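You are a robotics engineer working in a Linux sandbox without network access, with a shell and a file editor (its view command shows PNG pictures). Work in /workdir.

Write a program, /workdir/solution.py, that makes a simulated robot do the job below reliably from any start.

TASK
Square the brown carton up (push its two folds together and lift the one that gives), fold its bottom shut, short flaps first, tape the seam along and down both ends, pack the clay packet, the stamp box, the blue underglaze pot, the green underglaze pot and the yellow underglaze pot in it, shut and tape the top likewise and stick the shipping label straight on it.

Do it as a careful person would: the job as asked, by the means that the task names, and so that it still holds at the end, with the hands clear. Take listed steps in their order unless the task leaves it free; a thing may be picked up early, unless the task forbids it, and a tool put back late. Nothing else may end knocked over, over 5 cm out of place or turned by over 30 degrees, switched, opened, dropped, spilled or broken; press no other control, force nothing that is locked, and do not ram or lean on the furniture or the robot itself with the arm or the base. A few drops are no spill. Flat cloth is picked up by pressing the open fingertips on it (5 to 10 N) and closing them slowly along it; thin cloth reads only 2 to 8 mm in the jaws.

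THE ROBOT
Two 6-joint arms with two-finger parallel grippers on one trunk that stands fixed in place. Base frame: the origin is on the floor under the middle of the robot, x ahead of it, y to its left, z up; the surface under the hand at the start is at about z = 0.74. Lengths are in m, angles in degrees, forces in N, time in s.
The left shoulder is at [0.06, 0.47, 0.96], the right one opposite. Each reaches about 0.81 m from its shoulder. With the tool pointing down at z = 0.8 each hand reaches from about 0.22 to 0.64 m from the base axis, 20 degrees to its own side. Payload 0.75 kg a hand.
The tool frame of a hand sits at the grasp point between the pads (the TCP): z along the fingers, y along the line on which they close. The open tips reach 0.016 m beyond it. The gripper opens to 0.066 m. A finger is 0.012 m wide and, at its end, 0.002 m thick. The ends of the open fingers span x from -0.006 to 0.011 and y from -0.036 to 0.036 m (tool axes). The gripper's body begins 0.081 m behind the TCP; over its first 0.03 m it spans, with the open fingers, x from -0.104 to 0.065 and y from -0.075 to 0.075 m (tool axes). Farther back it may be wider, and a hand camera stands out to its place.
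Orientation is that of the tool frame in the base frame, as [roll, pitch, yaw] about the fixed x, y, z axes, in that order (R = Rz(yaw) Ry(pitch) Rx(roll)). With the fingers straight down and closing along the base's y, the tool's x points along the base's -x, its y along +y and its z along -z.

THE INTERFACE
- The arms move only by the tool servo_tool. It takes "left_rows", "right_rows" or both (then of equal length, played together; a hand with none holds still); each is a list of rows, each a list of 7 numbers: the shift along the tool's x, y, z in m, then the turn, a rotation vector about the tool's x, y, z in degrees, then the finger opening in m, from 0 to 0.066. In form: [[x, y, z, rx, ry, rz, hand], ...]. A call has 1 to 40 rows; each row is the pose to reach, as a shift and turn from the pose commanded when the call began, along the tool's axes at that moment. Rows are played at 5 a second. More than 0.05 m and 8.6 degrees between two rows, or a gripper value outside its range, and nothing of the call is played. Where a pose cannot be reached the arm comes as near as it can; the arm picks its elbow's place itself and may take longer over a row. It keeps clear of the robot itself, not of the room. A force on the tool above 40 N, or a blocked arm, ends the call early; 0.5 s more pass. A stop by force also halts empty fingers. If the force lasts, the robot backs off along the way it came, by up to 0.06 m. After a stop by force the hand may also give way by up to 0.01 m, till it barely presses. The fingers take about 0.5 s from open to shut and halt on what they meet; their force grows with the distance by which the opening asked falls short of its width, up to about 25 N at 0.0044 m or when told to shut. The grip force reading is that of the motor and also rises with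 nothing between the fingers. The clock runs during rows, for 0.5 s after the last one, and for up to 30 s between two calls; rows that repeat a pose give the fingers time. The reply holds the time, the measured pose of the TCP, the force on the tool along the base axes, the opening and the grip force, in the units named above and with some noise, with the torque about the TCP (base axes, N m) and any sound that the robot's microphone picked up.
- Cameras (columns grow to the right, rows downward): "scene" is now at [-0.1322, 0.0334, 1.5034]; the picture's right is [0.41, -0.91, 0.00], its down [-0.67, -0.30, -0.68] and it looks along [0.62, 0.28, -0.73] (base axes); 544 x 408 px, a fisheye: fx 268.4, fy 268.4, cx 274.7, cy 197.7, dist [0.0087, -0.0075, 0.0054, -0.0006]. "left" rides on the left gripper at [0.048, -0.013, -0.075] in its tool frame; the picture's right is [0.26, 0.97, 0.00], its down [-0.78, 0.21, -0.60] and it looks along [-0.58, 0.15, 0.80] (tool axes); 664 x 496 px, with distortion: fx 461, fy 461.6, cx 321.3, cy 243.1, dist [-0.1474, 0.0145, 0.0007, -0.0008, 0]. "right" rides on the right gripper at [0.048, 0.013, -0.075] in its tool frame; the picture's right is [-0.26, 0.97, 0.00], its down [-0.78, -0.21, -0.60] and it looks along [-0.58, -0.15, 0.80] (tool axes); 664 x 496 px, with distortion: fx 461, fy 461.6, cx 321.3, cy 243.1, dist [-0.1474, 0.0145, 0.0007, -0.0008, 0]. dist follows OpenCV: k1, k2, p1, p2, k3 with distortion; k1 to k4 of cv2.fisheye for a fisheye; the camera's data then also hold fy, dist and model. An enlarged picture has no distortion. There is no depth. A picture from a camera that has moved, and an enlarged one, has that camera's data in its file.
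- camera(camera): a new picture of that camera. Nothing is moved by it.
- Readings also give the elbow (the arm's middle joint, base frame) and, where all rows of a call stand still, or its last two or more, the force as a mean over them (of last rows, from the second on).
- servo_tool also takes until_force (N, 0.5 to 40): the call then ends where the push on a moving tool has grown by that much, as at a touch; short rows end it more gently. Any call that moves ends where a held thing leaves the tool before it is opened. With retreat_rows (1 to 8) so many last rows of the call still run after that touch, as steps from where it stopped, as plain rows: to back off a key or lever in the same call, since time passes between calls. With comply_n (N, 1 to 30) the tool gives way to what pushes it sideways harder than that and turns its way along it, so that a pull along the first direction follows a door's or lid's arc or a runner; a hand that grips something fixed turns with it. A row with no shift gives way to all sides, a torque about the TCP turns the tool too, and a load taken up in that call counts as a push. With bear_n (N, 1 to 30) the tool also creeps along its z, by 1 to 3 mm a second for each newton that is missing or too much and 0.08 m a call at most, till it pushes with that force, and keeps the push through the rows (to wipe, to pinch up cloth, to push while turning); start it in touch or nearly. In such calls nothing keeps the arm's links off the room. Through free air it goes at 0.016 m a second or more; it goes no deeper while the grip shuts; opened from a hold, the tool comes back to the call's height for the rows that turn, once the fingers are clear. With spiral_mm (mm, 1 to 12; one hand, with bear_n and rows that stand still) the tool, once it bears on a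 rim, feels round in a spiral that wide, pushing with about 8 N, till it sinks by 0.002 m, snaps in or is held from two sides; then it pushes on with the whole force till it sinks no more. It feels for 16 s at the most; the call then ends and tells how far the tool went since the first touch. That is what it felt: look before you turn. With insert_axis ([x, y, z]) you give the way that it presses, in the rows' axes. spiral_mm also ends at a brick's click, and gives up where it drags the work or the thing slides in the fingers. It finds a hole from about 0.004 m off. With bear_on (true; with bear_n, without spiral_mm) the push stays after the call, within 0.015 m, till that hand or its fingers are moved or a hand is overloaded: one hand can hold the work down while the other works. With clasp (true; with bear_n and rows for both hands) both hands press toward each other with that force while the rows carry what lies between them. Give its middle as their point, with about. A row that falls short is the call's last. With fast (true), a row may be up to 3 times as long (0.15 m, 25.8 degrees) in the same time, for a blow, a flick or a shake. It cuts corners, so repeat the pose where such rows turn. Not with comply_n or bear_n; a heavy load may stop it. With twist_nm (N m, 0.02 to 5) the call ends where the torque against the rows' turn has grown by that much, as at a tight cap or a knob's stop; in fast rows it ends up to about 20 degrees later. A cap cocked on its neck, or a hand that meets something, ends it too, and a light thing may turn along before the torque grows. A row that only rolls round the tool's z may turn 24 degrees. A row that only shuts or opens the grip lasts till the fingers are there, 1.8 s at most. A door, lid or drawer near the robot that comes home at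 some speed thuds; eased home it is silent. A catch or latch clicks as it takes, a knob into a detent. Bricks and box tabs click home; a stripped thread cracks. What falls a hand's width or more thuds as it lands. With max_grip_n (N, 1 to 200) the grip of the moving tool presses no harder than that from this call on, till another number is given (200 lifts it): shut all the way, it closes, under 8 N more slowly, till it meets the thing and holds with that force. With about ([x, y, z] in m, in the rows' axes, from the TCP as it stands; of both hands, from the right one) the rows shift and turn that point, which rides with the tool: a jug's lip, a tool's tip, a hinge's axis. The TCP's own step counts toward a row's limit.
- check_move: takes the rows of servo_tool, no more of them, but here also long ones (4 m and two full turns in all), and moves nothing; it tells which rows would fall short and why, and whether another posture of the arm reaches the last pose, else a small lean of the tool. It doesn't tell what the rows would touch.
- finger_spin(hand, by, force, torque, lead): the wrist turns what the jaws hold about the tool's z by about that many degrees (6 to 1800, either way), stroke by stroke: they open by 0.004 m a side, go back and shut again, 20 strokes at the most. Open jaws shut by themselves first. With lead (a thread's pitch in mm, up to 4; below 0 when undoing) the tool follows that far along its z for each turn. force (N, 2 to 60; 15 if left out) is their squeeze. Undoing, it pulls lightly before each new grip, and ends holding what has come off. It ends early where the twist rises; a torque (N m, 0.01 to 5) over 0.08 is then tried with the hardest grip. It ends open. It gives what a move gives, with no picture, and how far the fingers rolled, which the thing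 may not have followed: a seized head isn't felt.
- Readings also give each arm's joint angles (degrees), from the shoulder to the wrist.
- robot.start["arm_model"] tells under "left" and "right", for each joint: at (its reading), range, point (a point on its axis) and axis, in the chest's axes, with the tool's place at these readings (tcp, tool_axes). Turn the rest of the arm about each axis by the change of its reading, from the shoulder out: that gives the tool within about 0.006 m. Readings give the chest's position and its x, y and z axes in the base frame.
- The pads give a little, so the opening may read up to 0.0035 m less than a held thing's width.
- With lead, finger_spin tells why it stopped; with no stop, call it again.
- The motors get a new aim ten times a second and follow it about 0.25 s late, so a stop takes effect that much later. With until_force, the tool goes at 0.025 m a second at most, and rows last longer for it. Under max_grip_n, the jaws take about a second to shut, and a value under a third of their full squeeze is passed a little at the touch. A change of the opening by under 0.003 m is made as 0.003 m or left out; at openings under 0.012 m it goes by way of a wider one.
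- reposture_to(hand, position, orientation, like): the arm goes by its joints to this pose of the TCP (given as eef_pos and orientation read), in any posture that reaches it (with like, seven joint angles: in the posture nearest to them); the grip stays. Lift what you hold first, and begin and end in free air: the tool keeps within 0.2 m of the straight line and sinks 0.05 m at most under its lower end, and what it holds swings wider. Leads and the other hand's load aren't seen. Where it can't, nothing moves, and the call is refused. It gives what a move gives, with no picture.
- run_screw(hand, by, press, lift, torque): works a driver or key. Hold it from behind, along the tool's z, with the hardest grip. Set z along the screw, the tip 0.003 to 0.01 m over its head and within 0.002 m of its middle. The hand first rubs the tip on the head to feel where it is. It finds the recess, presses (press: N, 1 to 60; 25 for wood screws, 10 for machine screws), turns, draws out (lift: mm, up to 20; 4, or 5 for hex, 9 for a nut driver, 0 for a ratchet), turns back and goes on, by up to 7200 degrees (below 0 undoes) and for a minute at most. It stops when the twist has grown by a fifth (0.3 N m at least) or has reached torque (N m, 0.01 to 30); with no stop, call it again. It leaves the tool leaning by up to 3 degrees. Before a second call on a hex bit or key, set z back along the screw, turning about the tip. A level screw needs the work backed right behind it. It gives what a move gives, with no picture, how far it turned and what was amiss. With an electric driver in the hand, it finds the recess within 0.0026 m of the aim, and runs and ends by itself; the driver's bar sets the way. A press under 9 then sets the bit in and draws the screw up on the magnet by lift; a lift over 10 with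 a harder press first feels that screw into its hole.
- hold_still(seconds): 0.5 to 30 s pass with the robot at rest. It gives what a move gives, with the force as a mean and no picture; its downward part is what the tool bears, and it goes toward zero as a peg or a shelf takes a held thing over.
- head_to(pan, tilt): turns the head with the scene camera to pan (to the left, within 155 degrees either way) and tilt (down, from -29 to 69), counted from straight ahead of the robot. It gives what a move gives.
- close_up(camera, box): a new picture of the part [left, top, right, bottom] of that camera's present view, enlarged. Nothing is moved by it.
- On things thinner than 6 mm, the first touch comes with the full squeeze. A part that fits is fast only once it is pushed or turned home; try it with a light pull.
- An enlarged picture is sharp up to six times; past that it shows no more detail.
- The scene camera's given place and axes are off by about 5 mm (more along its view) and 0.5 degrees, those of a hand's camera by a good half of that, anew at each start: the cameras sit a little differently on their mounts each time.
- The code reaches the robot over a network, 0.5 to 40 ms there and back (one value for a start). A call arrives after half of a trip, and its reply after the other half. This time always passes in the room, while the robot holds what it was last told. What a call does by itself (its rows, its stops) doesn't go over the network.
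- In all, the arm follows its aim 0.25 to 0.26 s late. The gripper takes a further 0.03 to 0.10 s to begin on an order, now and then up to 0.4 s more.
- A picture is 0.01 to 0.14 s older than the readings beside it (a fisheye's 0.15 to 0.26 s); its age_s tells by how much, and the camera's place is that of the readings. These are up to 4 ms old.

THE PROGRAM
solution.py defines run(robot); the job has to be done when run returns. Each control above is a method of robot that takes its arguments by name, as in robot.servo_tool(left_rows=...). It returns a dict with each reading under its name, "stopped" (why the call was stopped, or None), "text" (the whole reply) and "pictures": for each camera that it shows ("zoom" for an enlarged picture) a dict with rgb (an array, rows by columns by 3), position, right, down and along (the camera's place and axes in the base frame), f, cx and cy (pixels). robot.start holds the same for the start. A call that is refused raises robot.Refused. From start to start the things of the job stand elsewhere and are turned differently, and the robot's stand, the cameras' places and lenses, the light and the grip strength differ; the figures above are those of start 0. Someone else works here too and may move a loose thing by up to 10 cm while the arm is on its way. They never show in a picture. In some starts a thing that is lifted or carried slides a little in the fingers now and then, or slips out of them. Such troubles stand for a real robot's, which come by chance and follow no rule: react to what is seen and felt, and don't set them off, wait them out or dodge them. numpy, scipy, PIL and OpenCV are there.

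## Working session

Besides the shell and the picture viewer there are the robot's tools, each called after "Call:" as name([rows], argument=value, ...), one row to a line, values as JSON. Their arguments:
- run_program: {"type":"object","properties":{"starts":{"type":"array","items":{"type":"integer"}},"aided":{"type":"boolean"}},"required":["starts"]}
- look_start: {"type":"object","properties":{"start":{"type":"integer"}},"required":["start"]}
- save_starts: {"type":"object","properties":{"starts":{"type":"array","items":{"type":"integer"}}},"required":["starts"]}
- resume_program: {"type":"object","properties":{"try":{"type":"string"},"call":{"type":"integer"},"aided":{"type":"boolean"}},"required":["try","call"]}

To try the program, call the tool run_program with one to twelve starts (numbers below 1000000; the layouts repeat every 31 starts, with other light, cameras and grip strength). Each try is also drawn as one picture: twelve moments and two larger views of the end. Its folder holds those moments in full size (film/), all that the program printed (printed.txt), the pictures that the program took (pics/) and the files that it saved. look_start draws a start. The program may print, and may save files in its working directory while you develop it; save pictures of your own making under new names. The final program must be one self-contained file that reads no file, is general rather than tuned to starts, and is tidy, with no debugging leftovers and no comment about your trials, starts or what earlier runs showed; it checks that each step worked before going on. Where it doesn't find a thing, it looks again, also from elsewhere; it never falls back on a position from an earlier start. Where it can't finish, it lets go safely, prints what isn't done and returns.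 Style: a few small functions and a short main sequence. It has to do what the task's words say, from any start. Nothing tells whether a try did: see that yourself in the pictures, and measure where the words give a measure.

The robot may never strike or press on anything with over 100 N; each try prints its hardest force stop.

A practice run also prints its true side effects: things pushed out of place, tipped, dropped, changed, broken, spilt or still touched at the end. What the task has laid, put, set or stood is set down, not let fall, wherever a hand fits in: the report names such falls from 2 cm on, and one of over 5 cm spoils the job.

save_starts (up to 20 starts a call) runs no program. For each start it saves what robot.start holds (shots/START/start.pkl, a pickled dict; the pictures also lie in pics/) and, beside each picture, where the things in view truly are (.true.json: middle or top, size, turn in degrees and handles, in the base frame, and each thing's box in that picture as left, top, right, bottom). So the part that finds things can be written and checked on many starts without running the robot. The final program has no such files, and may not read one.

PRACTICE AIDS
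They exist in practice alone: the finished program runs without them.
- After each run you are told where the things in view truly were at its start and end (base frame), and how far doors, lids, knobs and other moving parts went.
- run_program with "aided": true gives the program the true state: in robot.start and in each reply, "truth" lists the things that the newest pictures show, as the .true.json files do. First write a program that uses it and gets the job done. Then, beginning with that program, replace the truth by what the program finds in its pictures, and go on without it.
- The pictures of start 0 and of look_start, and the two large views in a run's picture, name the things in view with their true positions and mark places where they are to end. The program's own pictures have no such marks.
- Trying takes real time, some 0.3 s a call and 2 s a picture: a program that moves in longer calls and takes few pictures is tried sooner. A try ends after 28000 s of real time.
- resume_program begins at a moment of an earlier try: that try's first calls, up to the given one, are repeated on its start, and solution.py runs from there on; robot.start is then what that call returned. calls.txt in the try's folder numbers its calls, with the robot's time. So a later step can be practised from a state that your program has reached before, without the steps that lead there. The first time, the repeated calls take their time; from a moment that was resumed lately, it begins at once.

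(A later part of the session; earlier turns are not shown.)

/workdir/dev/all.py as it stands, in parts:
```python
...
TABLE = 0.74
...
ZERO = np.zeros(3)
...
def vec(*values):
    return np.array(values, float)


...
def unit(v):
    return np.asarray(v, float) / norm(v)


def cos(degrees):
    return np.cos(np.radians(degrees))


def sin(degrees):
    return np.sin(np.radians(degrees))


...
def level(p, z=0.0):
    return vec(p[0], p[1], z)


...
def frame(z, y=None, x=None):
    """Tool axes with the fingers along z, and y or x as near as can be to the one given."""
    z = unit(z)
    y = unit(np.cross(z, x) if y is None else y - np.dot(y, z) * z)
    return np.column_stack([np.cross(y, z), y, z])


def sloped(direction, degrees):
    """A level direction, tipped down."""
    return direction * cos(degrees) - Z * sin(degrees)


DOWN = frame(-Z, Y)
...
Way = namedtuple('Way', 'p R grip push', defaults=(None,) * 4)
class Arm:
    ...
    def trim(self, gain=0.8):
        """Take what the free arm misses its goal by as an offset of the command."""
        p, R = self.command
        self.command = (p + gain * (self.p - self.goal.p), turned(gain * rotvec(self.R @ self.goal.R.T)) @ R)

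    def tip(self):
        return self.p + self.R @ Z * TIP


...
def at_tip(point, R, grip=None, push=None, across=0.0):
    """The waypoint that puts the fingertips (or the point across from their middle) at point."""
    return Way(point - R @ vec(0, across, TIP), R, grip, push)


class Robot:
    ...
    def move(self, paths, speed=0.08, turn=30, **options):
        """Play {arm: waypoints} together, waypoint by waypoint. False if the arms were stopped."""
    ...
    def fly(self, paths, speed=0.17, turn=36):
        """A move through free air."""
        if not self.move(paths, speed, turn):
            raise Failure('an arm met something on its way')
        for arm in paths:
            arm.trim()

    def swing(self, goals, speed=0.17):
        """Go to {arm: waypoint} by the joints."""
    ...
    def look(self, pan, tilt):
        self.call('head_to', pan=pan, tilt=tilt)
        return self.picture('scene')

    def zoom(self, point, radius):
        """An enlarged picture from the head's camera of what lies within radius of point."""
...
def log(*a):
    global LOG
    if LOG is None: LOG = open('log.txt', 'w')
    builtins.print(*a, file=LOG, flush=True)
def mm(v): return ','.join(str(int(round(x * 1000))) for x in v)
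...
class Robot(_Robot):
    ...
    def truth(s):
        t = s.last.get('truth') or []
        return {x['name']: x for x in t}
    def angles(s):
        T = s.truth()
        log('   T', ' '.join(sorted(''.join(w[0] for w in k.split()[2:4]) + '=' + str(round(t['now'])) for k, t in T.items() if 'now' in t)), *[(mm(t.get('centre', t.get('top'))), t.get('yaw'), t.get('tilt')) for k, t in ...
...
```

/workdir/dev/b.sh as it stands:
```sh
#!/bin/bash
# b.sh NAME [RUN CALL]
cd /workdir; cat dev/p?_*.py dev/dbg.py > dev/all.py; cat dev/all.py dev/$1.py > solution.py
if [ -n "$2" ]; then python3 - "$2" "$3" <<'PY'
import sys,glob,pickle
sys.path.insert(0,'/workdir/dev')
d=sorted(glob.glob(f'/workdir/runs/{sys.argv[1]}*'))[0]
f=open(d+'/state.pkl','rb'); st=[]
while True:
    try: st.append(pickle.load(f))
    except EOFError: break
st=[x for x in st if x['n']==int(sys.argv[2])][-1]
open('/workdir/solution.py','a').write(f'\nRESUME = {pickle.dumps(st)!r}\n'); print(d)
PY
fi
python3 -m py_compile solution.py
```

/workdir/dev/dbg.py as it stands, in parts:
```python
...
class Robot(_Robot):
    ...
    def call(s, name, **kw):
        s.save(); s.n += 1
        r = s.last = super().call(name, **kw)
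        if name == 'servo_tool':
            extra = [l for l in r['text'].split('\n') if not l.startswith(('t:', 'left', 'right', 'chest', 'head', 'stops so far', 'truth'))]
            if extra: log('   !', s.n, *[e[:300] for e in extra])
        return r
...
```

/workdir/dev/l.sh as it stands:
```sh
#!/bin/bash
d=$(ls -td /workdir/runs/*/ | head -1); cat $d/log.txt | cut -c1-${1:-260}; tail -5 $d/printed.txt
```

```bash
cd /workdir; dev/l.sh | sed 's/ q[-0-9,]*//g'
```

```text
3 L p430,96,906 e1,0,2 r0,0,0 f-5,4,0 w0 | R p428,-317,912 e-1,1,1 r1,0,0 f5,1,-2 w30 |
4 L p430,90,782 e1,-1,2 r0,0,0 f0,0,3 w0 | R p431,-318,787 e2,0,0 r0,0,0 f2,0,1 w30 |
5 L p429,91,757 e0,0,2 r0,0,0 f-6,8,14 w0 | R p429,-319,762 e0,-1,1 r0,0,0 f-5,-3,7 w30 |
6 L p433,82,757 e4,6,3 r0,0,1 f-8,17,16 w0 | R p424,-285,762 e-5,13,1 r0,0,1 f-3,-1,1 w30 |
   T bb=0 bt=0 bw=178 fb=0 ft=0 lb=0 lt=0 lw=2 ('429,-36,742', -90.0, 0) ('380,-36,819', -90.0, None)
7 L p432,81,757 e4,-1,0 r0,0,0 f6,7,3 w0 | R p430,-284,763 e1,0,0 r0,0,0 f-4,-14,1 w32 |
   T bb=0 bt=0 bw=178 fb=0 ft=0 lb=0 lt=0 lw=2 ('431,-36,742', -89.0, 0) ('381,-37,819', -89.0, None)
8 R p429,-284,780 e0,1,-2 r0,-1,0 f4,-13,-3 w32 |
   T bb=0 bt=0 bw=178 fb=0 ft=0 lb=0 lt=0 lw=2 ('430,-36,747', -89.0, 3) ('381,-33,824', -89.0, None)
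9 R p429,-284,763 e0,1,1 r-1,-1,0 f-4,-15,2 w32 |
10 L p432,81,757 e3,0,0 r0,0,0 f6,11,4 w0 | R p430,-284,763 e1,1,1 r-1,-1,1 f-5,-18,2 w32 |
   T bb=0 bt=0 bw=178 fb=0 ft=0 lb=0 lt=0 lw=2 ('431,-36,742', -89.0, 0) ('381,-36,819', -89.0, None)
11 R p428,-283,780 e-2,1,-2 r-1,0,0 f2,-16,-4 w32 |
   T bb=0 bt=0 bw=178 fb=0 ft=0 lb=0 lt=0 lw=2 ('430,-35,747', -90.0, 3) ('380,-32,824', -90.0, None)
12 R p428,-283,763 e-1,2,1 r0,-1,1 f-4,-17,2 w32 |
13 L p431,82,758 e2,0,0 r0,0,0 f4,14,3 w0 | R p430,-283,763 e1,2,1 r-1,-1,1 f-3,-19,2 w32 |
   T bb=0 bt=0 bw=178 fb=0 ft=0 lb=0 lt=0 lw=2 ('430,-35,742', -89.0, 0) ('380,-36,819', -89.0, None)
14 R p429,-282,780 e0,3,-2 r-1,-1,1 f4,-20,-4 w33 |
   T bb=0 bt=0 bw=178 fb=0 ft=0 lb=0 lt=0 lw=2 ('430,-35,748', -89.0, 3) ('380,-32,824', -89.0, None)
15 R p428,-282,763 e-1,3,1 r-1,-1,1 f-4,-20,3 w33 |
16 L p431,82,758 e2,0,0 r0,0,0 f3,18,3 w0 | R p430,-282,763 e1,3,1 r-1,-1,1 f-2,-21,3 w33 |
   T bb=0 bt=0 bw=178 fb=0 ft=0 lb=0 lt=0 lw=2 ('430,-35,742', -89.0, 0) ('380,-35,819', -89.0, None)
17 R p430,-282,782 e1,3,-1 r-1,-1,1 f5,-20,-4 w33 |
   T bb=0 bt=0 bw=178 fb=0 ft=0 lb=0 lt=0 lw=2 ('429,-35,748', -89.0, 3) ('380,-31,825', -89.0, None)
18 R p428,-282,763 e-1,3,1 r-1,-1,2 f-4,-23,2 w33 |
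```

```bash
cd /workdir; ls runs/010*/pics runs/009*/pics | grep png | tr '\n' ' '; python3 - <<'E'
import cv2,glob,numpy as np
a=cv2.imread('runs/015_start22/pics/007_zoom.png')[240:440,200:400]
fs=sorted(glob.glob('runs/009*/pics/*zoom.png'))+sorted(glob.glob('runs/010*/pics/*zoom.png'))
ims=[cv2.resize(a,(544,544),interpolation=cv2.INTER_CUBIC)]+[cv2.resize(cv2.imread(f),(544,544)) for f in (fs[2],fs[3],fs[5],fs[6],fs[-1])]
cv2.imwrite('tmp/m.png',np.vstack([np.hstack(ims[:3]),np.hstack(ims[3:])]))
E
```

```text
000_left.png 000_right.png 000_scene.png 002_scene.png 010_zoom.png 011_zoom.png 017_zoom.png 018_zoom.png 025_zoom.png 026_zoom.png 026_scene.png 030_zoom.png 035_zoom.png 038_zoom.png 042_zoom.png 
```

View /workdir/tmp/m.png

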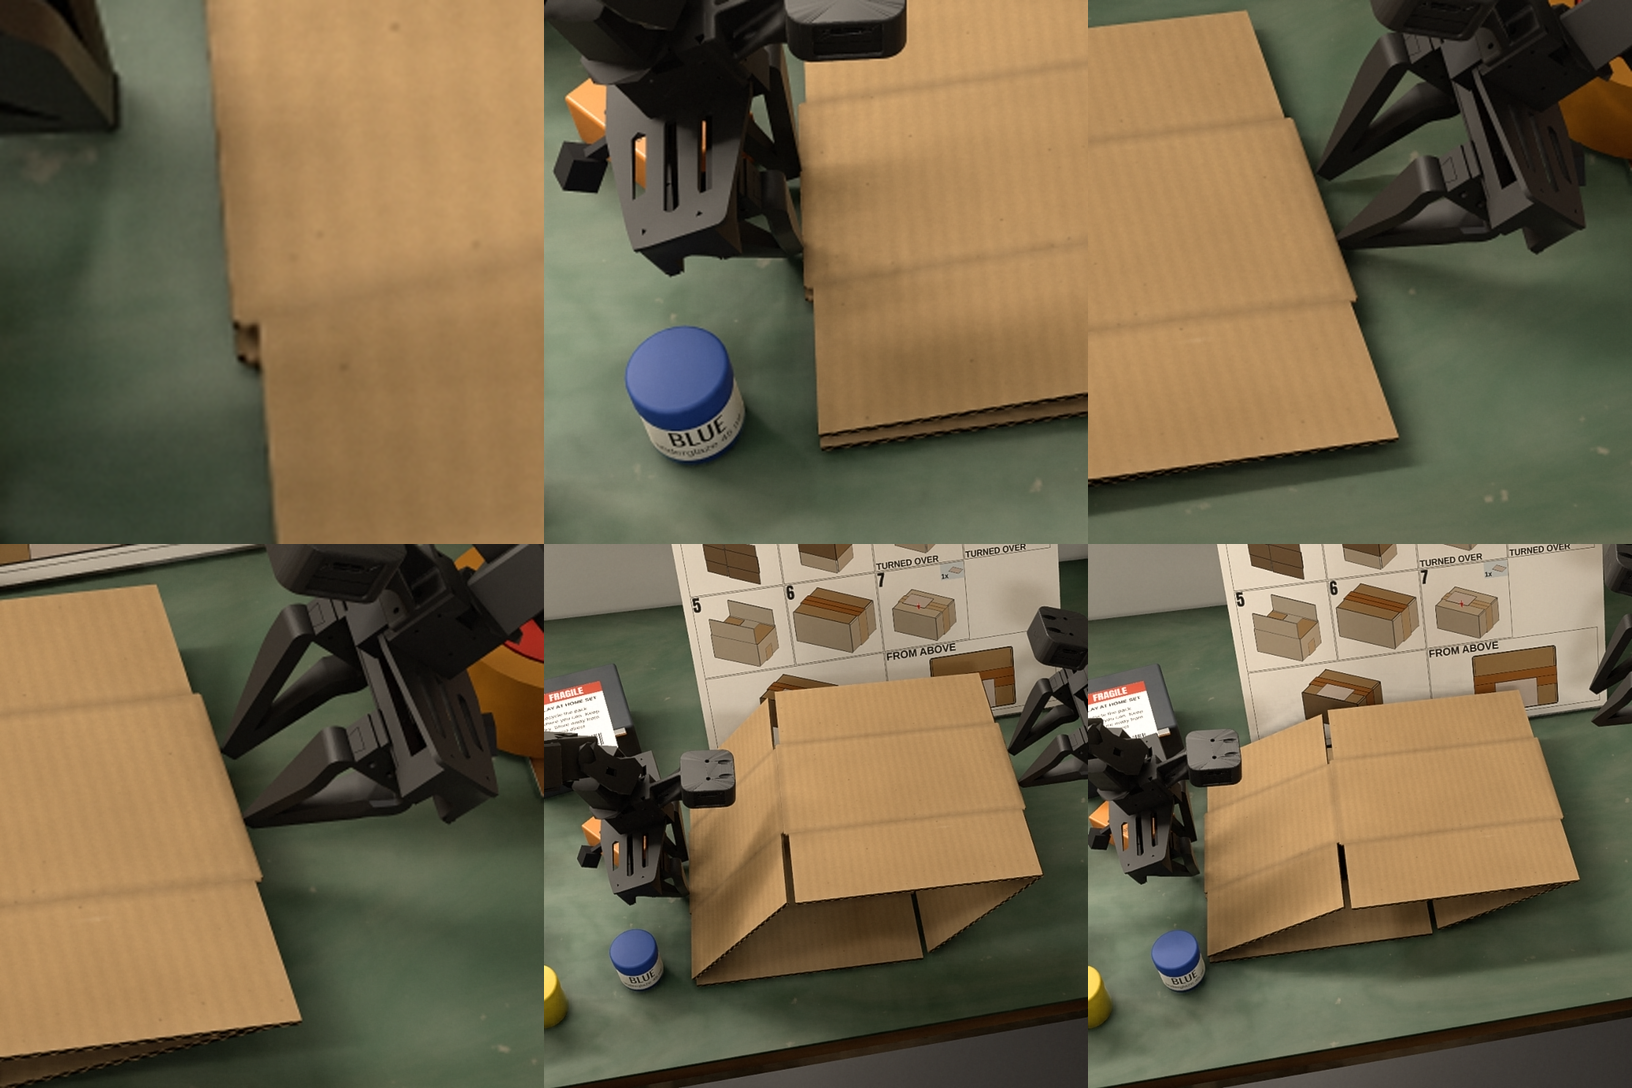

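```bash
cd /workdir; cat > dev/e1.py <<'E'
def pose(d,kind,e):
    n=X
    if kind=='pair': return frame(sloped(d,e),x=-Z),.04,0,.006
    R=frame(sloped(d,e),x=-n); w=0 if kind=='shut' else .06
    return R,w,-np.sign(R[2,1])*w/2,0
def main(b):
    L,R=b.arms; b.look(-12,48); b.quiet=True; u=-Y
    V=[(('shut',70),('vee',78)),(('shut',70),('shut',70)),(('pair',78),('pair',60)),(('pair',70),('pair',48))]
    for F in (8,12,16):
      for vl,vr in V:
        C0=level(b.truth()['brown carton']['centre'],TABLE); A=C0-u*.113; C=C0+u*.263
        PL,PR=pose(u,*vl),pose(-u,*vr)
        t=lambda P,p,push=ZERO:at_tip(p-P[0]@X*P[3],P[0],P[1],push,P[2])
        b.swing({L:t(PL,A-u*.02+Z*.12),R:t(PR,C+u*.02+Z*.12)})
        b.fly({L:t(PL,A-u*.018+Z*.025),R:t(PR,C+u*.025+Z*.025)},.1)
        b.move({L:t(PL,A-u*.018,-Z*3),R:t(PR,C+u*.025,-Z*1)},.04)
        b.move({L:t(PL,A,-Z*3+u*7),R:t(PR,C,-Z*0-u*7)},.04)
        pl,pr=L.p.copy(),R.p.copy(); pr[0]=pl[0]=C0[0]
        b.move({L:Way(pl,push=-Z*4+u*F),R:Way(pr,push=-u*F)},.04)
        b.move({R:Way(pr+Z*.02,push=-u*F)},.03); log(b.n,F,vl,vr,L,R); b.angles()
        if b.truth()['brown carton left wall']['now']>4: return
        b.move({R:Way(pr)},.04); b.move({L:Way(pl-u*.01,push=ZERO),R:Way(pr+u*.015,push=ZERO)})
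        b.fly({L:Way(pl-u*.01+Z*.1),R:Way(pr+u*.015+Z*.1)})
E
dev/b.sh e1
```

```text
(no output)
```

Call:
run_program(starts=[22], aided=true)

```text
start 22: the program ran to its end; ended at 157 s after 110 calls; force stops 2, the hardest at 40 N; side effects: none; picture: runs/017_start22/film.png
truly, at the start (base frame, m): brown carton middle [0.429, -0.042, 0.742], turned -90.0 degrees; clay packet middle [0.393, 0.279, 0.759], turned 7.0 degrees; brown carton inside top [0.38, -0.042, 0.818], turned -90.0 degrees; stamp box middle [0.492, 0.137, 0.756], turned -51.0 degrees; blue underglaze pot middle [0.34, 0.128, 0.763], turned -78.0 degrees; green underglaze pot middle [0.501, 0.263, 0.763], turned 10.0 degrees; yellow underglaze pot middle [0.318, 0.215, 0.763], turned 116.0 degrees; shipping label middle [0.613, 0.182, 0.815], turned -79.0 degrees; brown carton left bottom flap middle [0.339, -0.007, 0.748], turned to 0.0 degrees (shut 90.0, open 0.0); brown carton front bottom flap middle [0.335, -0.042, 0.742], turned to 0.0 degrees (shut 90.0, open 0.0); label feeder middle [0.639, 0.186, 0.777], turned -79.0 degrees; brown carton left wall middle [0.429, -0.007, 0.748], turned to 2.0 degrees (shut 90.0, open 0.0); brown carton back bottom flap middle [0.335, -0.192, 0.751], turned to 0.0 degrees (shut 90.0, open 0.0); brown carton left top flap middle [0.519, -0.007, 0.748], turned to 0.0 degrees (shut 90.0, open 0.0); brown carton back wall middle [0.429, -0.192, 0.751], turned to 178.0 degrees (shut 90.0, open 0.0); middle mould piece middle [0.5, 0.579, 0.779], turned -85.0 degrees
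truly, at the end (base frame, m): brown carton middle [0.34, -0.17, 0.742], turned -80.0 degrees; clay packet middle [0.393, 0.279, 0.759], turned 7.0 degrees; brown carton inside top [0.292, -0.178, 0.818], turned -80.0 degrees; stamp box middle [0.493, 0.138, 0.756], turned -51.0 degrees; blue underglaze pot middle [0.34, 0.128, 0.763], turned -78.0 degrees; green underglaze pot middle [0.501, 0.263, 0.763], turned 10.0 degrees; yellow underglaze pot middle [0.318, 0.215, 0.763], turned 116.0 degrees; shipping label middle [0.613, 0.182, 0.815], turned -79.0 degrees; brown carton left top flap middle [0.423, -0.119, 0.748], turned to 0.0 degrees (shut 90.0, open 0.0); brown carton back wall middle [0.366, -0.317, 0.751], turned to 178.0 degrees (shut 90.0, open 0.0); red tape gun middle [0.482, -0.465, 0.769], turned 2.0 degrees; brown carton left wall middle [0.334, -0.135, 0.748], turned to 2.0 degrees (shut 90.0, open 0.0); brown carton right top flap middle [0.461, -0.336, 0.744], turned to 0.0 degrees (shut 90.0, open 0.0); brown carton back bottom flap middle [0.274, -0.334, 0.751], turned to 0.1 degrees (shut 90.0, open 0.0); brown carton back top flap middle [0.459, -0.301, 0.751], turned to 0.0 degrees (shut 90.0, open 0.0); brown carton front top flap middle [0.433, -0.153, 0.742], turned to 0.1 degrees (shut 90.0, open 0.0)
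truly, parts that move: brown carton left bottom flap turns from 90 (shut) to 0 (open) degrees: 0 at the start, 0 to 0 on the way, 0 at the end; brown carton front bottom flap turns from 90 (shut) to 0 (open) degrees: 0 at the start, 0 to 0.2 on the way, 0.2 at the end; brown carton left wall turns from 90 (shut) to 0 (open) degrees: 2 at the start, 2 to 2 on the way, 2 at the end; brown carton back bottom flap turns from 90 (shut) to 0 (open) degrees: 0 at the start, 0 to 0.1 on the way, 0.1 at the end; brown carton left top flap turns from 90 (shut) to 0 (open) degrees: 0 at the start, 0 to 0 on the way, 0 at the end; brown carton back wall turns from 90 (shut) to 0 (open) degrees: 178 at the start, 178 to 178 on the way, 178 at the end; brown carton back top flap turns from 90 (shut) to 0 (open) degrees: 0 at the start, 0 to 0.1 on the way, 0 at the end; brown carton front top flap turns from 90 (shut) to 0 (open) degrees: 0 at the start, 0 to 0.1 on the way, 0.1 at the end
```

```bash
cd /workdir; dev/l.sh | sed 's/ q[-0-9,]*//g; s/[a-z][bt]=0 //g'
```

```text
8 8 ('shut', 70) ('vee', 78) L p431,79,757 e2,0,0 r0,0,0 f6,3,2 w0 | R p429,-273,783 e0,0,-1 r0,0,0 f1,-8,-3 w61 |
   T bw=178 lw=2 ('430,-38,747', -90.0, 3) ('380,-34,824', -90.0, None)
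17 8 ('shut', 70) ('shut', 70) L p431,84,757 e2,0,0 r0,0,0 f5,3,3 w0 | R p430,-298,774 e1,0,-3 r0,0,0 f1,-10,-4 w0 |
   T bw=178 lw=2 ('430,-33,747', -90.0, 3) ('380,-30,824', -90.0, None)
   ! 24 stopped in row 4 (right hand): the force on the tool passed its limit at 40 N (the readings are from after the stop); the commanded pose is now the measured one
24 L p430,84,759 e0,0,0 r0,0,0 f5,-6,0 w40 | R p433,-307,759 e0,0,0 r0,0,0 f1,2,0 w40 |
26 8 ('pair', 78) ('pair', 60) L p425,81,760 e-5,-2,0 r0,0,-1 f3,0,-2 w40 | R p426,-299,780 e-4,8,1 r0,0,2 f4,1,-3 w40 |
   T bw=178 lw=2 ('425,-37,742', -91.0, 0) ('375,-37,819', -91.0, None)
   ! 33 stopped in row 4 (right hand): the force on the tool passed its limit at 40 N (the readings are from after the stop); the commanded pose is now the measured one
33 L p424,43,760 e0,0,0 r0,0,0 f6,-7,0 w40 | R p428,-354,761 e0,0,0 r0,0,0 f-2,1,1 w40 |
35 8 ('pair', 70) ('pair', 48) L p413,36,761 e-10,-6,1 r0,0,-1 f6,-4,-2 w40 | R p420,-344,782 e-3,11,1 r0,0,1 f4,-1,-4 w40 |
   T bw=178 lw=2 ('417,-84,742', -88.0, 0) ('367,-85,818', -88.0, None)
44 12 ('shut', 70) ('vee', 78) L p417,35,758 e0,0,0 r0,0,0 f-1,13,0 w0 | R p417,-316,779 e0,1,-3 r0,0,0 f0,-12,-3 w62 |
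   T bw=178 lw=2 ('418,-83,747', -88.0, 3) ('368,-81,824', -88.0, None)
53 12 ('shut', 70) ('shut', 70) L p420,37,757 e3,0,0 r0,0,0 f5,5,1 w0 | R p419,-345,773 e2,0,-2 r0,0,0 f2,-11,-3 w0 |
   T bw=178 lw=2 ('419,-81,747', -87.0, 3) ('369,-80,824', -87.0, None)
62 12 ('pair', 78) ('pair', 60) L p419,33,760 e2,0,0 r0,0,0 f3,6,3 w40 | R p418,-350,776 e1,0,-3 r0,0,0 f3,-10,-4 w40 |
   T bw=178 lw=2 ('410,-85,747', -93.0, 2) ('360,-80,823', -93.0, None)
71 12 ('pair', 70) ('pair', 48) L p388,8,762 e-23,-22,1 r-1,0,-3 f3,-4,-1 w40 | R p401,-329,787 e-10,23,-1 r0,1,3 f3,0,-5 w40 |
   T bw=178 lw=2 ('395,-112,742', -87.0, 0) ('346,-114,818', -87.0, None)
80 16 ('shut', 70) ('vee', 78) L p394,-13,758 e-1,0,0 r1,0,0 f-4,21,2 w0 | R p396,-364,781 e1,1,-1 r-1,0,1 f-1,-15,-5 w62 |
   T bw=178 lw=2 ('394,-132,747', -86.0, 3) ('345,-132,824', -86.0, None)
89 16 ('shut', 70) ('shut', 70) L p394,-14,758 e0,0,0 r1,0,0 f-2,18,0 w0 | R p392,-396,774 e-2,0,-2 r0,0,0 f2,-16,-4 w0 |
   T bw=178 lw=2 ('394,-133,747', -85.0, 3) ('345,-133,824', -85.0, None)
98 16 ('pair', 78) ('pair', 60) L p396,-16,760 e3,1,0 r0,0,1 f7,7,3 w40 | R p393,-399,778 e0,1,-3 r-1,0,0 f2,-15,-4 w40 |
   T bw=178 lw=2 ('380,-134,747', -92.0, 3) ('331,-129,823', -92.0, None)
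107 16 ('pair', 70) ('pair', 48) L p343,-48,763 e-35,-26,2 r-1,0,-4 f-1,2,0 w40 | R p369,-378,789 e-9,25,0 r1,1,4 f2,-1,-4 w40 |
   T bw=178 lw=2 ('351,-167,742', -85.0, 0) ('301,-172,818', -85.0, None)
```

```bash
cd /workdir; cat > dev/e1.py <<'E'
def pose(d,kind,e):
    if kind=='pair': return frame(sloped(d,e),x=-Z),.04,0,.008
    R=frame(sloped(d,e),x=-X); w=0 if kind=='shut' else .06
    return R,w,-np.sign(R[2,1])*w/2,0
def main(b):
    L,R=b.arms; b.look(-12,48); b.quiet=True; u=-Y
    V=[(('pair',70),('pair',48)),(('shut',70),('pair',48)),(('pair',70),('shut',70)),(('shut',70),('shut',70)),(('shut',60),('pair',54)),(('shut',76),('shut',76))]
    ang=lambda:[t['now'] for k,t in b.truth().items() if k.endswith(('left wall','right wall'))][0]
    for vl,vr in V:
        C0=level(b.truth()['brown carton']['centre'],TABLE); A=C0-u*.113; C=C0+u*.263
        PL,PR=pose(u,*vl),pose(-u,*vr)
        t=lambda P,p,push=ZERO:at_tip(p-P[0]@X*P[3],P[0],P[1],push,P[2])
        b.swing({L:t(PL,A-u*.02+Z*.12),R:t(PR,C+u*.02+Z*.12)})
        b.fly({L:t(PL,A-u*.018+Z*.025),R:t(PR,C+u*.025+Z*.025)},.1)
        b.move({L:t(PL,A-u*.018+Z*.003,-Z*4),R:t(PR,C+u*.025+Z*.005,-Z*3)},.04)
        zl,zr=L.p[2],R.p[2]
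        b.move({L:Way(level(t(PL,A).p,zl),push=-Z*4+u*9),R:Way(level(t(PR,C).p,zr),push=-Z*3-u*9)},.04)
        pl,pr=level(L.p,zl),level(R.p,zr); pr[0]=pl[0]=.429; res=[]; log(vl,vr,mm([zl,zr]),L,R)
        for F in (10,14,18,22,26):
            ok=b.move({L:Way(pl,push=-Z*5+u*F),R:Way(pr,push=-u*F-Z*2)},.04)
            ok=ok and b.move({R:Way(pr+Z*.02,push=-u*F)},.03)
            res.append((F,round(R.force[1]),ang(),b.truth().get('brown carton',{}).get('tilt')))
            if ang()>4 or not ok: break
            b.move({R:Way(pr)},.04)
        log(b.n,res,L,R)
        b.move({L:Way(pl-u*.01,push=ZERO),R:Way(R.p+u*.02,push=ZERO)})
        b.fly({L:Way(pl-u*.01+Z*.1),R:Way(pr+u*.02+Z*.1)})
        if ang()>2.2:
            D=level(b.truth()['brown carton']['centre'],TABLE)+u*.07
            b.fly({R:at_tip(D+Z*.08,DOWN,0)}); b.move({R:at_tip(D+Z*.012,DOWN,0,-Z*10)},.05); b.move({R:at_tip(D+Z*.1,DOWN,0,ZERO)}); log('  flat',ang())
E
dev/b.sh e1
```

```text
(no output)
```

Call:
run_program(starts=[22], aided=true)

```text
start 22: the program ran to its end; ended at 139 s after 103 calls; force stops 0; side effects: none; picture: runs/018_start22/film.png
truly, at the start (base frame, m): brown carton middle [0.429, -0.042, 0.742], turned -90.0 degrees; clay packet middle [0.393, 0.279, 0.759], turned 7.0 degrees; brown carton inside top [0.38, -0.042, 0.818], turned -90.0 degrees; stamp box middle [0.492, 0.137, 0.756], turned -51.0 degrees; blue underglaze pot middle [0.34, 0.128, 0.763], turned -78.0 degrees; green underglaze pot middle [0.501, 0.263, 0.763], turned 10.0 degrees; yellow underglaze pot middle [0.318, 0.215, 0.763], turned 116.0 degrees; shipping label middle [0.613, 0.182, 0.815], turned -79.0 degrees; brown carton left bottom flap middle [0.339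, -0.007, 0.748], turned to 0.0 degrees (shut 90.0, open 0.0); brown carton front bottom flap middle [0.335, -0.042, 0.742], turned to 0.0 degrees (shut 90.0, open 0.0); label feeder middle [0.639, 0.186, 0.777], turned -79.0 degrees; brown carton left wall middle [0.429, -0.007, 0.748], turned to 2.0 degrees (shut 90.0, open 0.0); brown carton back bottom flap middle [0.335, -0.192, 0.751], turned to 0.0 degrees (shut 90.0, open 0.0); brown carton left top flap middle [0.519, -0.007, 0.748], turned to 0.0 degrees (shut 90.0, open 0.0); brown carton back wall middle [0.429, -0.192, 0.751], turned to 178.0 degrees (shut 90.0, open 0.0); middle mould piece middle [0.5, 0.579, 0.779], turned -85.0 degrees
truly, at the end (base frame, m): brown carton middle [0.434, -0.057, 0.742], turned -90.0 degrees; clay packet middle [0.393, 0.279, 0.759], turned 7.0 degrees; brown carton inside top [0.384, -0.056, 0.818], turned -90.0 degrees; stamp box middle [0.509, 0.156, 0.756], turned -58.0 degrees; blue underglaze pot middle [0.34, 0.128, 0.763], turned -78.0 degrees; green underglaze pot middle [0.501, 0.263, 0.763], turned 10.0 degrees; yellow underglaze pot middle [0.318, 0.215, 0.763], turned 116.0 degrees; shipping label middle [0.613, 0.182, 0.815], turned -79.0 degrees; brown carton left wall middle [0.434, -0.022, 0.748], turned to 2.0 degrees (shut 90.0, open 0.0); brown carton right wall middle [0.432, -0.242, 0.744], turned to 2.0 degrees (shut 90.0, open 0.0); brown carton left bottom flap middle [0.344, -0.021, 0.748], turned to -0.2 degrees (shut 90.0, open 0.0); red tape gun middle [0.458, -0.475, 0.769], turned -7.0 degrees; brown carton left top flap middle [0.524, -0.022, 0.748], turned to 0.0 degrees (shut 90.0, open 0.0); brown carton back wall middle [0.432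, -0.207, 0.751], turned to 178.0 degrees (shut 90.0, open 0.0); brown carton front bottom flap middle [0.34, -0.056, 0.742], turned to 0.5 degrees (shut 90.0, open 0.0); brown carton front top flap middle [0.527, -0.058, 0.742], turned to 0.3 degrees (shut 90.0, open 0.0)
truly, parts that move: brown carton left bottom flap turns from 90 (shut) to 0 (open) degrees: 0 at the start, -0.2 to 0 on the way, -0.2 at the end; brown carton front bottom flap turns from 90 (shut) to 0 (open) degrees: 0 at the start, 0 to 0.6 on the way, 0.5 at the end; brown carton left wall turns from 90 (shut) to 0 (open) degrees: 2 at the start, 2 to 9.7 on the way, 2 at the end; brown carton back bottom flap turns from 90 (shut) to 0 (open) degrees: 0 at the start, 0 to 0.1 on the way, 0 at the end; brown carton left top flap turns from 90 (shut) to 0 (open) degrees: 0 at the start, 0 to 0 on the way, 0 at the end; brown carton back wall turns from 90 (shut) to 0 (open) degrees: 178 at the start, 170.3 to 178 on the way, 178 at the end; brown carton back top flap turns from 90 (shut) to 0 (open) degrees: 0 at the start, 0 to 0.1 on the way, 0.1 at the end; brown carton front top flap turns from 90 (shut) to 0 (open) degrees: 0 at the start, 0 to 0.3 on the way, 0.3 at the end
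```

```bash
cd /workdir; dev/l.sh | sed 's/ q[-0-9,]*//g; s/[a-z][bt]=0 //g; s/(the readings.*//'
```

```text
('pair', 70) ('pair', 48) 760,760 L p432,76,761 e3,7,0 r1,0,1 f-5,18,7 w40 | R p428,-309,760 e-1,1,-1 r0,0,0 f-2,-11,6 w40 |
20 [(10, -8, 2.0, 3), (14, -12, 2.0, 3), (18, -17, 2.0, 3), (22, -20, 2.0, 3), (26, -24, 9.7, 0)] L p431,76,762 e2,0,2 r0,0,0 f1,24,6 w40 | R p429,-306,780 e0,3,-1 r-1,0,1 f2,-24,-2 w40 |
('shut', 70) ('pair', 48) 757,760 L p432,76,757 e1,1,0 r0,0,0 f-6,17,9 w0 | R p429,-307,760 e-2,4,-1 r0,0,1 f-1,-10,7 w40 |
31 [(10, -9, 2.0, 3), (14, -12, 7.5, 1)] L p432,76,758 e3,0,0 r0,0,0 f4,11,2 w0 | R p428,-306,778 e-1,1,-2 r-1,0,0 f2,-12,-5 w40 |
('pair', 70) ('shut', 70) 760,757 L p433,62,761 e1,7,0 r1,1,1 f-9,20,10 w41 | R p430,-321,755 e-2,3,-2 r0,0,1 f-6,-10,3 w0 |
51 [(10, -9, 2.0, 2), (14, -13, 2.0, 2), (18, -18, 2.0, 2), (22, -21, 2.0, 2), (26, -24, 9.7, 1)] L p432,64,761 e3,2,1 r0,0,1 f1,24,0 w40 | R p427,-319,774 e-2,2,-4 r-1,0,1 f0,-24,-2 w0 |
('shut', 70) ('shut', 70) 757,758 L p423,60,758 e-4,-1,0 r0,0,0 f-7,15,8 w0 | R p424,-322,756 e-4,5,-1 r0,0,1 f-6,-11,7 w0 |
   ! 71 stopped in row 4 (right hand): the arm was blocked; the commanded pose is now the measured one
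71 R p436,-323,768 e0,0,0 r0,0,0 f-2,0,2 w0 |
71 [(10, -9, 2.0, 3), (14, -15, 2.0, 3), (18, -18, 2.0, 3), (22, -22, 2.0, 3), (26, 0, 5.0, 0)] L p426,58,757 e-3,-2,0 r1,0,-1 f2,-2,-1 w0 | R p436,-323,768 e0,0,0 r0,0,0 f-2,0,2 w0 |
('shut', 60) ('pair', 54) 757,760 L p431,59,758 e-3,-3,0 r0,0,-1 f-6,13,7 w0 | R p434,-324,759 e0,1,-1 r0,0,0 f0,-11,10 w40 |
82 [(10, -9, 2.0, 3), (14, -12, 8.6, 0)] L p432,59,758 e3,0,0 r0,0,0 f5,10,1 w0 | R p427,-323,777 e-2,1,-4 r0,0,0 f3,-12,-3 w40 |
('shut', 76) ('shut', 76) 757,757 L p435,59,757 e0,2,0 r1,0,0 f-9,17,10 w0 | R p433,-324,757 e-2,3,0 r0,0,0 f-5,-10,6 w0 |
   ! 101 stopped in row 2 (left hand): the arm was blocked; the commanded pose is now the measured one
101 L p431,60,757 e0,0,0 r0,0,0 f2,-3,-1 w0 | R p429,-322,757 e0,0,0 r0,0,0 f0,0,0 w0 |
101 [(10, -9, 2.0, 3), (14, -14, 2.0, 3), (18, -17, 2.0, 3), (22, -23, 2.0, 3), (26, 0, 2.0, 0)] L p431,60,757 e0,0,0 r0,0,0 f2,-3,-1 w0 | R p429,-322,757 e0,0,0 r0,0,0 f0,0,0 w0 |
```

```bash
cd /workdir
cat > dev/e1.py <<'E'
def main(b):
    L,R=b.arms; b.look(-12,48); u=-Y; b.quiet=True
    C0=vec(.429,-.042,TABLE); A=C0-u*.113; C=C0+u*.263
    FL=lambda e:frame(sloped(u,e),x=-X); RR=frame(sloped(-u,52),x=-Z)
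    tl=lambda p,e=65,push=ZERO:at_tip(p,FL(e),0,push)
    tr=lambda p,push=ZERO:at_tip(p-RR@X*.008,RR,.04,push)
    b.swing({L:tl(A-u*.02+Z*.12),R:tr(C+u*.02+Z*.12)})
    b.fly({L:tl(A-u*.018+Z*.025),R:tr(C+u*.025+Z*.025)},.1)
    b.move({L:tl(A-u*.018+Z*.003,push=-Z*4),R:tr(C+u*.025+Z*.005,-Z*3)},.04)
    zl,zr=L.p[2],R.p[2]
    b.move({L:Way(level(tl(A).p,zl),push=-Z*4+u*9),R:Way(level(tr(C).p,zr),push=-Z*3-u*9)},.04)
    A=level(L.tip(),zl-.0145); pr=level(R.p,zr); A[0]=pr[0]=.429; b.quiet=False
    b.move({L:tl(A,push=-Z*5+u*20),R:Way(pr,push=-u*20-Z*2)},.04)
    arc=lambda th:(u*(cos(th)-1)+Z*(sin(th)-.035))*.147
    def way(th,F,e,s):
        d=unit(u*.37+arc(th)); return tl(A+u*s,e,-Z*4+d*F),Way(pr+arc(th)+u*s,push=-d*F)
    for th,F,e,s in ((12,18,65,0),(25,11,62,.01),(45,7,57,.03),(65,5,52,.05),(88,4,48,.06)):
        l,r=way(th,F,e,s); b.move({L:l,R:r},.04); b.angles()
    b.zoom(C0+u*.08+Z*.08,.22); b.zoom(R.p,.05)
    b.move({R:Way(push=-Z*8-u*3)}); b.angles()
    b.move({L:[tl(A+u*.04,48),tl(A-u*.08+Z*.12,48)]}); b.angles()
    for th,F in ((100,8),(115,6),(130,5),(110,2),(90,0),(80,0)):
        b.move({R:Way(pr+arc(th)+u*.06,push=-Z*F-u*F*.3)},.04); b.angles()
        if th==130: b.zoom(C0+u*.04+Z*.08,.22)
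    b.move({R:Way(R.goal.p+u*.06+Z*.04)}); b.angles(); b.call('hold_still',seconds=10); b.angles()
    b.zoom(C0+u*.04+Z*.08,.22)
E
dev/b.sh e1
```

```text
(no output)
```

Call:
run_program(starts=[22], aided=true)

```text
start 22: the program ran to its end; ended at 45 s after 26 calls; force stops 0; side effects: none; picture: runs/019_start22/film.png
truly, at the start (base frame, m): brown carton middle [0.429, -0.042, 0.742], turned -90.0 degrees; clay packet middle [0.393, 0.279, 0.759], turned 7.0 degrees; brown carton inside top [0.38, -0.042, 0.818], turned -90.0 degrees; stamp box middle [0.492, 0.137, 0.756], turned -51.0 degrees; blue underglaze pot middle [0.34, 0.128, 0.763], turned -78.0 degrees; green underglaze pot middle [0.501, 0.263, 0.763], turned 10.0 degrees; yellow underglaze pot middle [0.318, 0.215, 0.763], turned 116.0 degrees; shipping label middle [0.613, 0.182, 0.815], turned -79.0 degrees; brown carton left bottom flap middle [0.339, -0.007, 0.748], turned to 0.0 degrees (shut 90.0, open 0.0); brown carton front bottom flap middle [0.335, -0.042, 0.742], turned to 0.0 degrees (shut 90.0, open 0.0); label feeder middle [0.639, 0.186, 0.777], turned -79.0 degrees; brown carton left wall middle [0.429, -0.007, 0.748], turned to 2.0 degrees (shut 90.0, open 0.0); brown carton back bottom flap middle [0.335, -0.192, 0.751], turned to 0.0 degrees (shut 90.0, open 0.0); brown carton left top flap middle [0.519, -0.007, 0.748], turned to 0.0 degrees (shut 90.0, open 0.0); brown carton back wall middle [0.429, -0.192, 0.751], turned to 178.0 degrees (shut 90.0, open 0.0); middle mould piece middle [0.5, 0.579, 0.779], turned -85.0 degrees
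truly, at the end (base frame, m): brown carton middle [0.438, 0.026, 0.742], turned -91.0 degrees; clay packet middle [0.393, 0.279, 0.759], turned 7.0 degrees; brown carton inside top [0.389, 0.027, 0.818], turned -91.0 degrees; stamp box middle [0.502, 0.176, 0.756], turned -65.0 degrees; blue underglaze pot middle [0.34, 0.16, 0.763], turned -82.0 degrees; green underglaze pot middle [0.501, 0.263, 0.763], turned 10.0 degrees; yellow underglaze pot middle [0.318, 0.215, 0.763], turned 116.0 degrees; shipping label middle [0.613, 0.182, 0.815], turned -79.0 degrees; brown carton left wall middle [0.44, 0.086, 0.8], turned to 46.6 degrees (shut 90.0, open 0.0); brown carton left bottom flap middle [0.35, 0.088, 0.799], turned to 0.1 degrees (shut 90.0, open 0.0); brown carton left top flap middle [0.529, 0.084, 0.8], turned to 0.0 degrees (shut 90.0, open 0.0); brown carton front bottom flap middle [0.345, 0.028, 0.742], turned to 0.1 degrees (shut 90.0, open 0.0); brown carton front top flap middle [0.532, 0.024, 0.742], turned to 0.0 degrees (shut 90.0, open 0.0); brown carton right wall middle [0.435, -0.137, 0.797], turned to 46.6 degrees (shut 90.0, open 0.0); label feeder middle [0.639, 0.186, 0.777], turned -79.0 degrees; brown carton back wall middle [0.436, -0.077, 0.855], turned to 133.4 degrees (shut 90.0, open 0.0)
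truly, parts that move: brown carton left bottom flap turns from 90 (shut) to 0 (open) degrees: 0 at the start, 0 to 0.1 on the way, 0.1 at the end; brown carton front bottom flap turns from 90 (shut) to 0 (open) degrees: 0 at the start, 0 to 0.1 on the way, 0.1 at the end; brown carton left wall turns from 90 (shut) to 0 (open) degrees: 2 at the start, 2 to 98.4 on the way, 46.6 at the end; brown carton back bottom flap turns from 90 (shut) to 0 (open) degrees: 0 at the start, 0 to 0 on the way, 0 at the end; brown carton left top flap turns from 90 (shut) to 0 (open) degrees: 0 at the start, 0 to 0 on the way, 0 at the end; brown carton back wall turns from 90 (shut) to 0 (open) degrees: 178 at the start, 81.6 to 178 on the way, 133.4 at the end; brown carton back top flap turns from 90 (shut) to 0 (open) degrees: 0 at the start, 0 to 0 on the way, 0 at the end; brown carton front top flap turns from 90 (shut) to 0 (open) degrees: 0 at the start, 0 to 0 on the way, 0 at the end
```

```bash
cd /workdir; cat > dev/l.sh <<'E'
#!/bin/bash
d=$(ls -td /workdir/runs/*$2/ | head -1); cat $d/log.txt | sed 's/ [a-z][bt]=-\?0\b//g; s/(the readings.*//; s/; the commanded pose.*//' | if [ "$1" = q ]; then cat; else sed 's/ q[-0-9,]*//g'; fi | cut -c1-250; tail -8 $d/printed.txt
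E
dev/l.sh; python3 dev/m.py - 4 400
```

```text
7 L p428,77,758 e-1,-1,0 r1,0,0 f-6,25,9 w0 | R p431,-306,761 e2,-1,-1 r-1,0,0 f-4,-20,2 w40 |
8 L p429,77,757 e0,-1,0 r1,0,0 f-2,20,4 w0 | R p431,-304,785 e2,-2,-3 r-1,-1,0 f3,-17,-3 w40 |
   T bw=168 lw=12 ('432,-40,742', -91.0, 0) ('382,-39,819', -91.0, None)
9 L p431,68,758 e2,-1,1 r0,0,0 f-2,15,5 w0 | R p428,-303,817 e-1,-1,-2 r0,0,0 f-1,-12,-1 w40 |
   T bw=155 lw=25 ('433,-50,742', -91.0, 0) ('383,-48,819', -91.0, None)
10 L p433,54,757 e4,4,1 r0,0,0 f-6,14,9 w0 | R p426,-289,859 e-3,3,-2 r0,0,0 f0,-4,-2 w40 |
   T bw=135 lw=45 ('435,-65,742', -91.0, 0) ('385,-64,819', -91.0, None)
11 L p437,38,758 e8,8,3 r0,0,1 f-6,15,14 w0 | R p426,-268,888 e-3,2,-2 r0,0,0 f0,-4,-2 w40 |
   T bw=117 lw=63 ('437,-81,743', -92.0, 0) ('387,-79,820', -92.0, None)
12 L p439,27,758 e10,6,4 r0,0,1 f-4,12,11 w0 | R p427,-222,902 e-2,1,-1 r0,0,0 f-4,-3,1 w40 |
   T bw=93 lw=87 ('437,-92,743', -92.0, 1) ('388,-91,820', -92.0, None)
15 R p427,-221,903 e-2,2,-1 r0,0,0 f0,-4,9 w40 |
   T bw=92 lw=88 rw=88 ('437,-93,743', -92.0, 1) ('388,-92,820', -92.0, None)
16 L p429,162,872 e0,0,-2 r0,1,1 f4,-3,-2 w0 |
   T bw=93 lw=87 rw=87 ('437,-92,742', -92.0, 0) ('388,-91,818', -92.0, None)
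17 R p428,-191,902 e-1,1,0 r0,0,-1 f-1,-2,9 w40 |
   T bw=82 lw=98 rw=98 ('437,-92,742', -92.0, 0) ('388,-91,818', -92.0, None)
18 R p424,-158,881 e-5,-2,-9 r-1,1,0 f-4,-4,1 w40 |
   T bw=98 lw=82 rw=82 ('439,-14,742', -92.0, 0) ('389,-13,818', -92.0, None)
19 R p425,-126,860 e-4,-3,-9 r-1,1,0 f-4,-3,1 w40 |
   T bw=103 lw=77 rw=77 ('438,24,742', -92.0, 0) ('388,25,819', -92.0, None)
21 R p427,-169,889 e-2,-1,-6 r-1,0,1 f4,4,-2 w40 |
   T bw=132 lw=48 rw=48 ('438,26,742', -91.0, 0) ('389,27,818', -91.0, None)
22 R p429,-219,903 e0,-1,-1 r0,0,0 f5,2,-2 w40 |
   T bw=133 lw=47 rw=47 ('438,26,742', -91.0, 0) ('389,27,818', -91.0, None)
23 R p429,-244,900 e0,-1,-1 r0,0,0 f4,2,-1 w40 |
   T bw=133 lw=47 rw=47 ('438,26,742', -91.0, 0) ('389,27,818', -91.0, None)
24 R p428,-304,941 e-1,-1,0 r0,0,0 f1,0,-1 w40 |
   T bw=133 lw=47 rw=47 ('438,26,742', -91.0, 0) ('389,27,818', -91.0, None)
   T bw=133 lw=47 rw=47 ('438,26,742', -91.0, 0) ('389,27,818', -91.0, None)
/workdir/runs/019_start22 4
```

View /workdir/tmp/m.png

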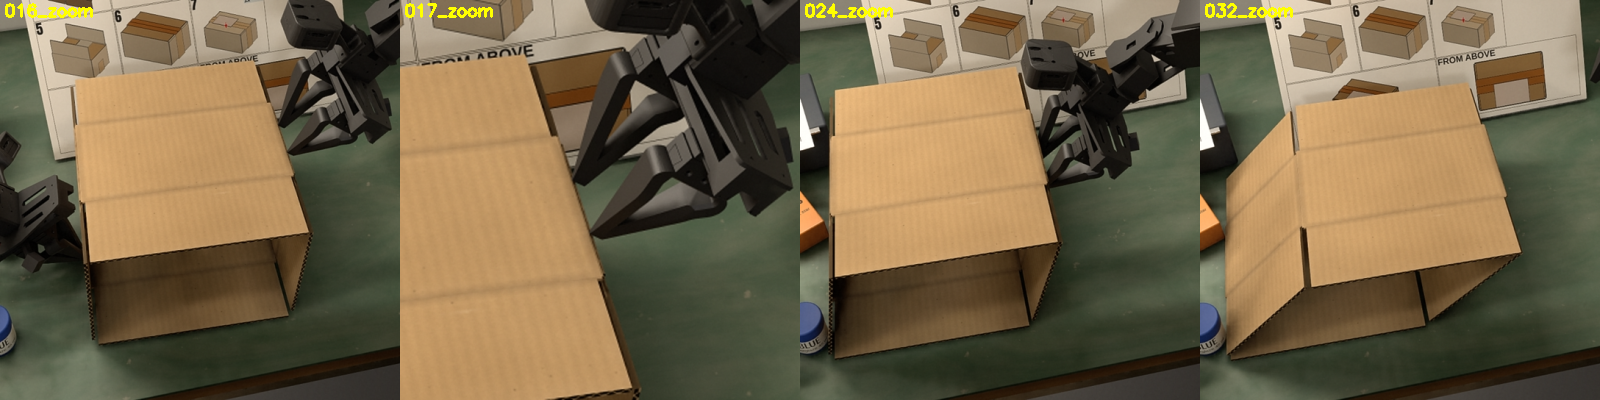

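```bash
cd /workdir
cat > dev/e1.py <<'E'
def main(b):
    L,R=b.arms; b.look(-12,48); u=-Y; b.quiet=True
    C0=vec(.429,-.042,TABLE); A=C0-u*.113; C=C0+u*.263
    FL=lambda e:frame(sloped(u,e),x=-X); RR=frame(sloped(-u,52),x=-Z)
    tl=lambda p,e=65,push=ZERO:at_tip(p,FL(e),0,push)
    tr=lambda p,push=ZERO:at_tip(p-RR@X*.008,RR,.04,push)
    b.swing({L:tl(A-u*.02+Z*.12),R:tr(C+u*.02+Z*.12)})
    b.fly({L:tl(A-u*.018+Z*.025),R:tr(C+u*.025+Z*.025)},.1)
    b.move({L:tl(A-u*.018+Z*.003,push=-Z*4),R:tr(C+u*.025+Z*.005,-Z*3)},.04)
    zl,zr=L.p[2],R.p[2]
    b.move({L:Way(level(tl(A).p,zl),push=-Z*4+u*9),R:Way(level(tr(C).p,zr),push=-Z*3-u*9)},.04)
    A=level(L.tip(),zl-.0145); pr=level(R.p,zr); A[0]=pr[0]=.429; b.quiet=False
    b.move({L:tl(A,push=-Z*5+u*20),R:Way(pr,push=-u*20-Z*2)},.04)
    arc=lambda th:(u*(cos(th)-1)+Z*(sin(th)-.035))*.147
    ls,rs=[],[]
    for th,F,e,s in ((12,18,65,0),(25,11,62,.015),(45,7,58,.045),(62,5,55,.08),(45,2,55,.08),(20,0,55,.08)):
        d=unit(u*.37+arc(th)); ls.append(tl(A+u*s,e,-Z*2+d*(F+2)));rs.append(Way(pr+arc(th)+u*s,push=-d*F))
    b.move({L:ls[:4],R:rs[:4]},.05); b.angles(); b.move({L:ls[4:],R:rs[4:]},.06); b.angles()
    B=level(R.goal.p-arc(20),TABLE)-u*.167+Z*.0035
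    log(mm(B))
    def vee(th,push,off=ZERO,w=.04):
        e=max(50,th/2); Rv=frame(sloped(-u,e),x=-X); t=max(th,e); a=w*sin(e)+w*cos(e)/sin(t)*cos(t)
        return at_tip(B+(u*cos(th)+Z*sin(th))*.147+Z*.0035+u*.003-u*a+off,Rv,w,push,np.sign(Rv[2,1])*w/2)
    b.fly({R:[Way(R.goal.p+u*.02+Z*.04),vee(22,ZERO,u*.025+Z*.04),vee(22,ZERO,u*.025+Z*.004)]}); b.zoom(R.p,.08)
    A=level(L.tip(),A[2]); ls,rs=[],[]
    for th,F,e in ((22,6,55),(45,7,55),(65,5,50),(84,4,46)):
        d=unit(u*.37+arc(th)); ls.append(tl(A,e,-Z*3+d*F)); rs.append(vee(th,-d*F))
    b.move({L:ls,R:rs},.06); b.angles()
    b.move({R:vee(85,-Z*10-u*3)}); b.angles(); b.zoom(R.p,.08)
    b.move({L:[tl(A-u*.02,46),tl(A-u*.14+Z*.15,46)]},.12); b.angles()
    for top in (140,150):
        b.move({R:[vee(th,-Z*F-u*F*k) for th,F,k in ((100,9,.25),(115,7,.1),(130,5,0),(top,4,0))]},.07); b.angles()
        b.zoom(B+Z*.08-u*.14,.24)
        b.move({R:[vee(th,-Z*F) for th,F in ((130,3),(115,2),(100,1),(85,0))]},.07); b.angles()
        b.move({R:vee(80,ZERO,u*.03+Z*.03)}); b.angles()
        if top==140: b.move({R:[vee(80,-Z*3),vee(88,-Z*10-u*2)]}); b.angles()
    b.zoom(B+Z*.08-u*.11,.24)
E
dev/b.sh e1
```

```text
(no output)
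```

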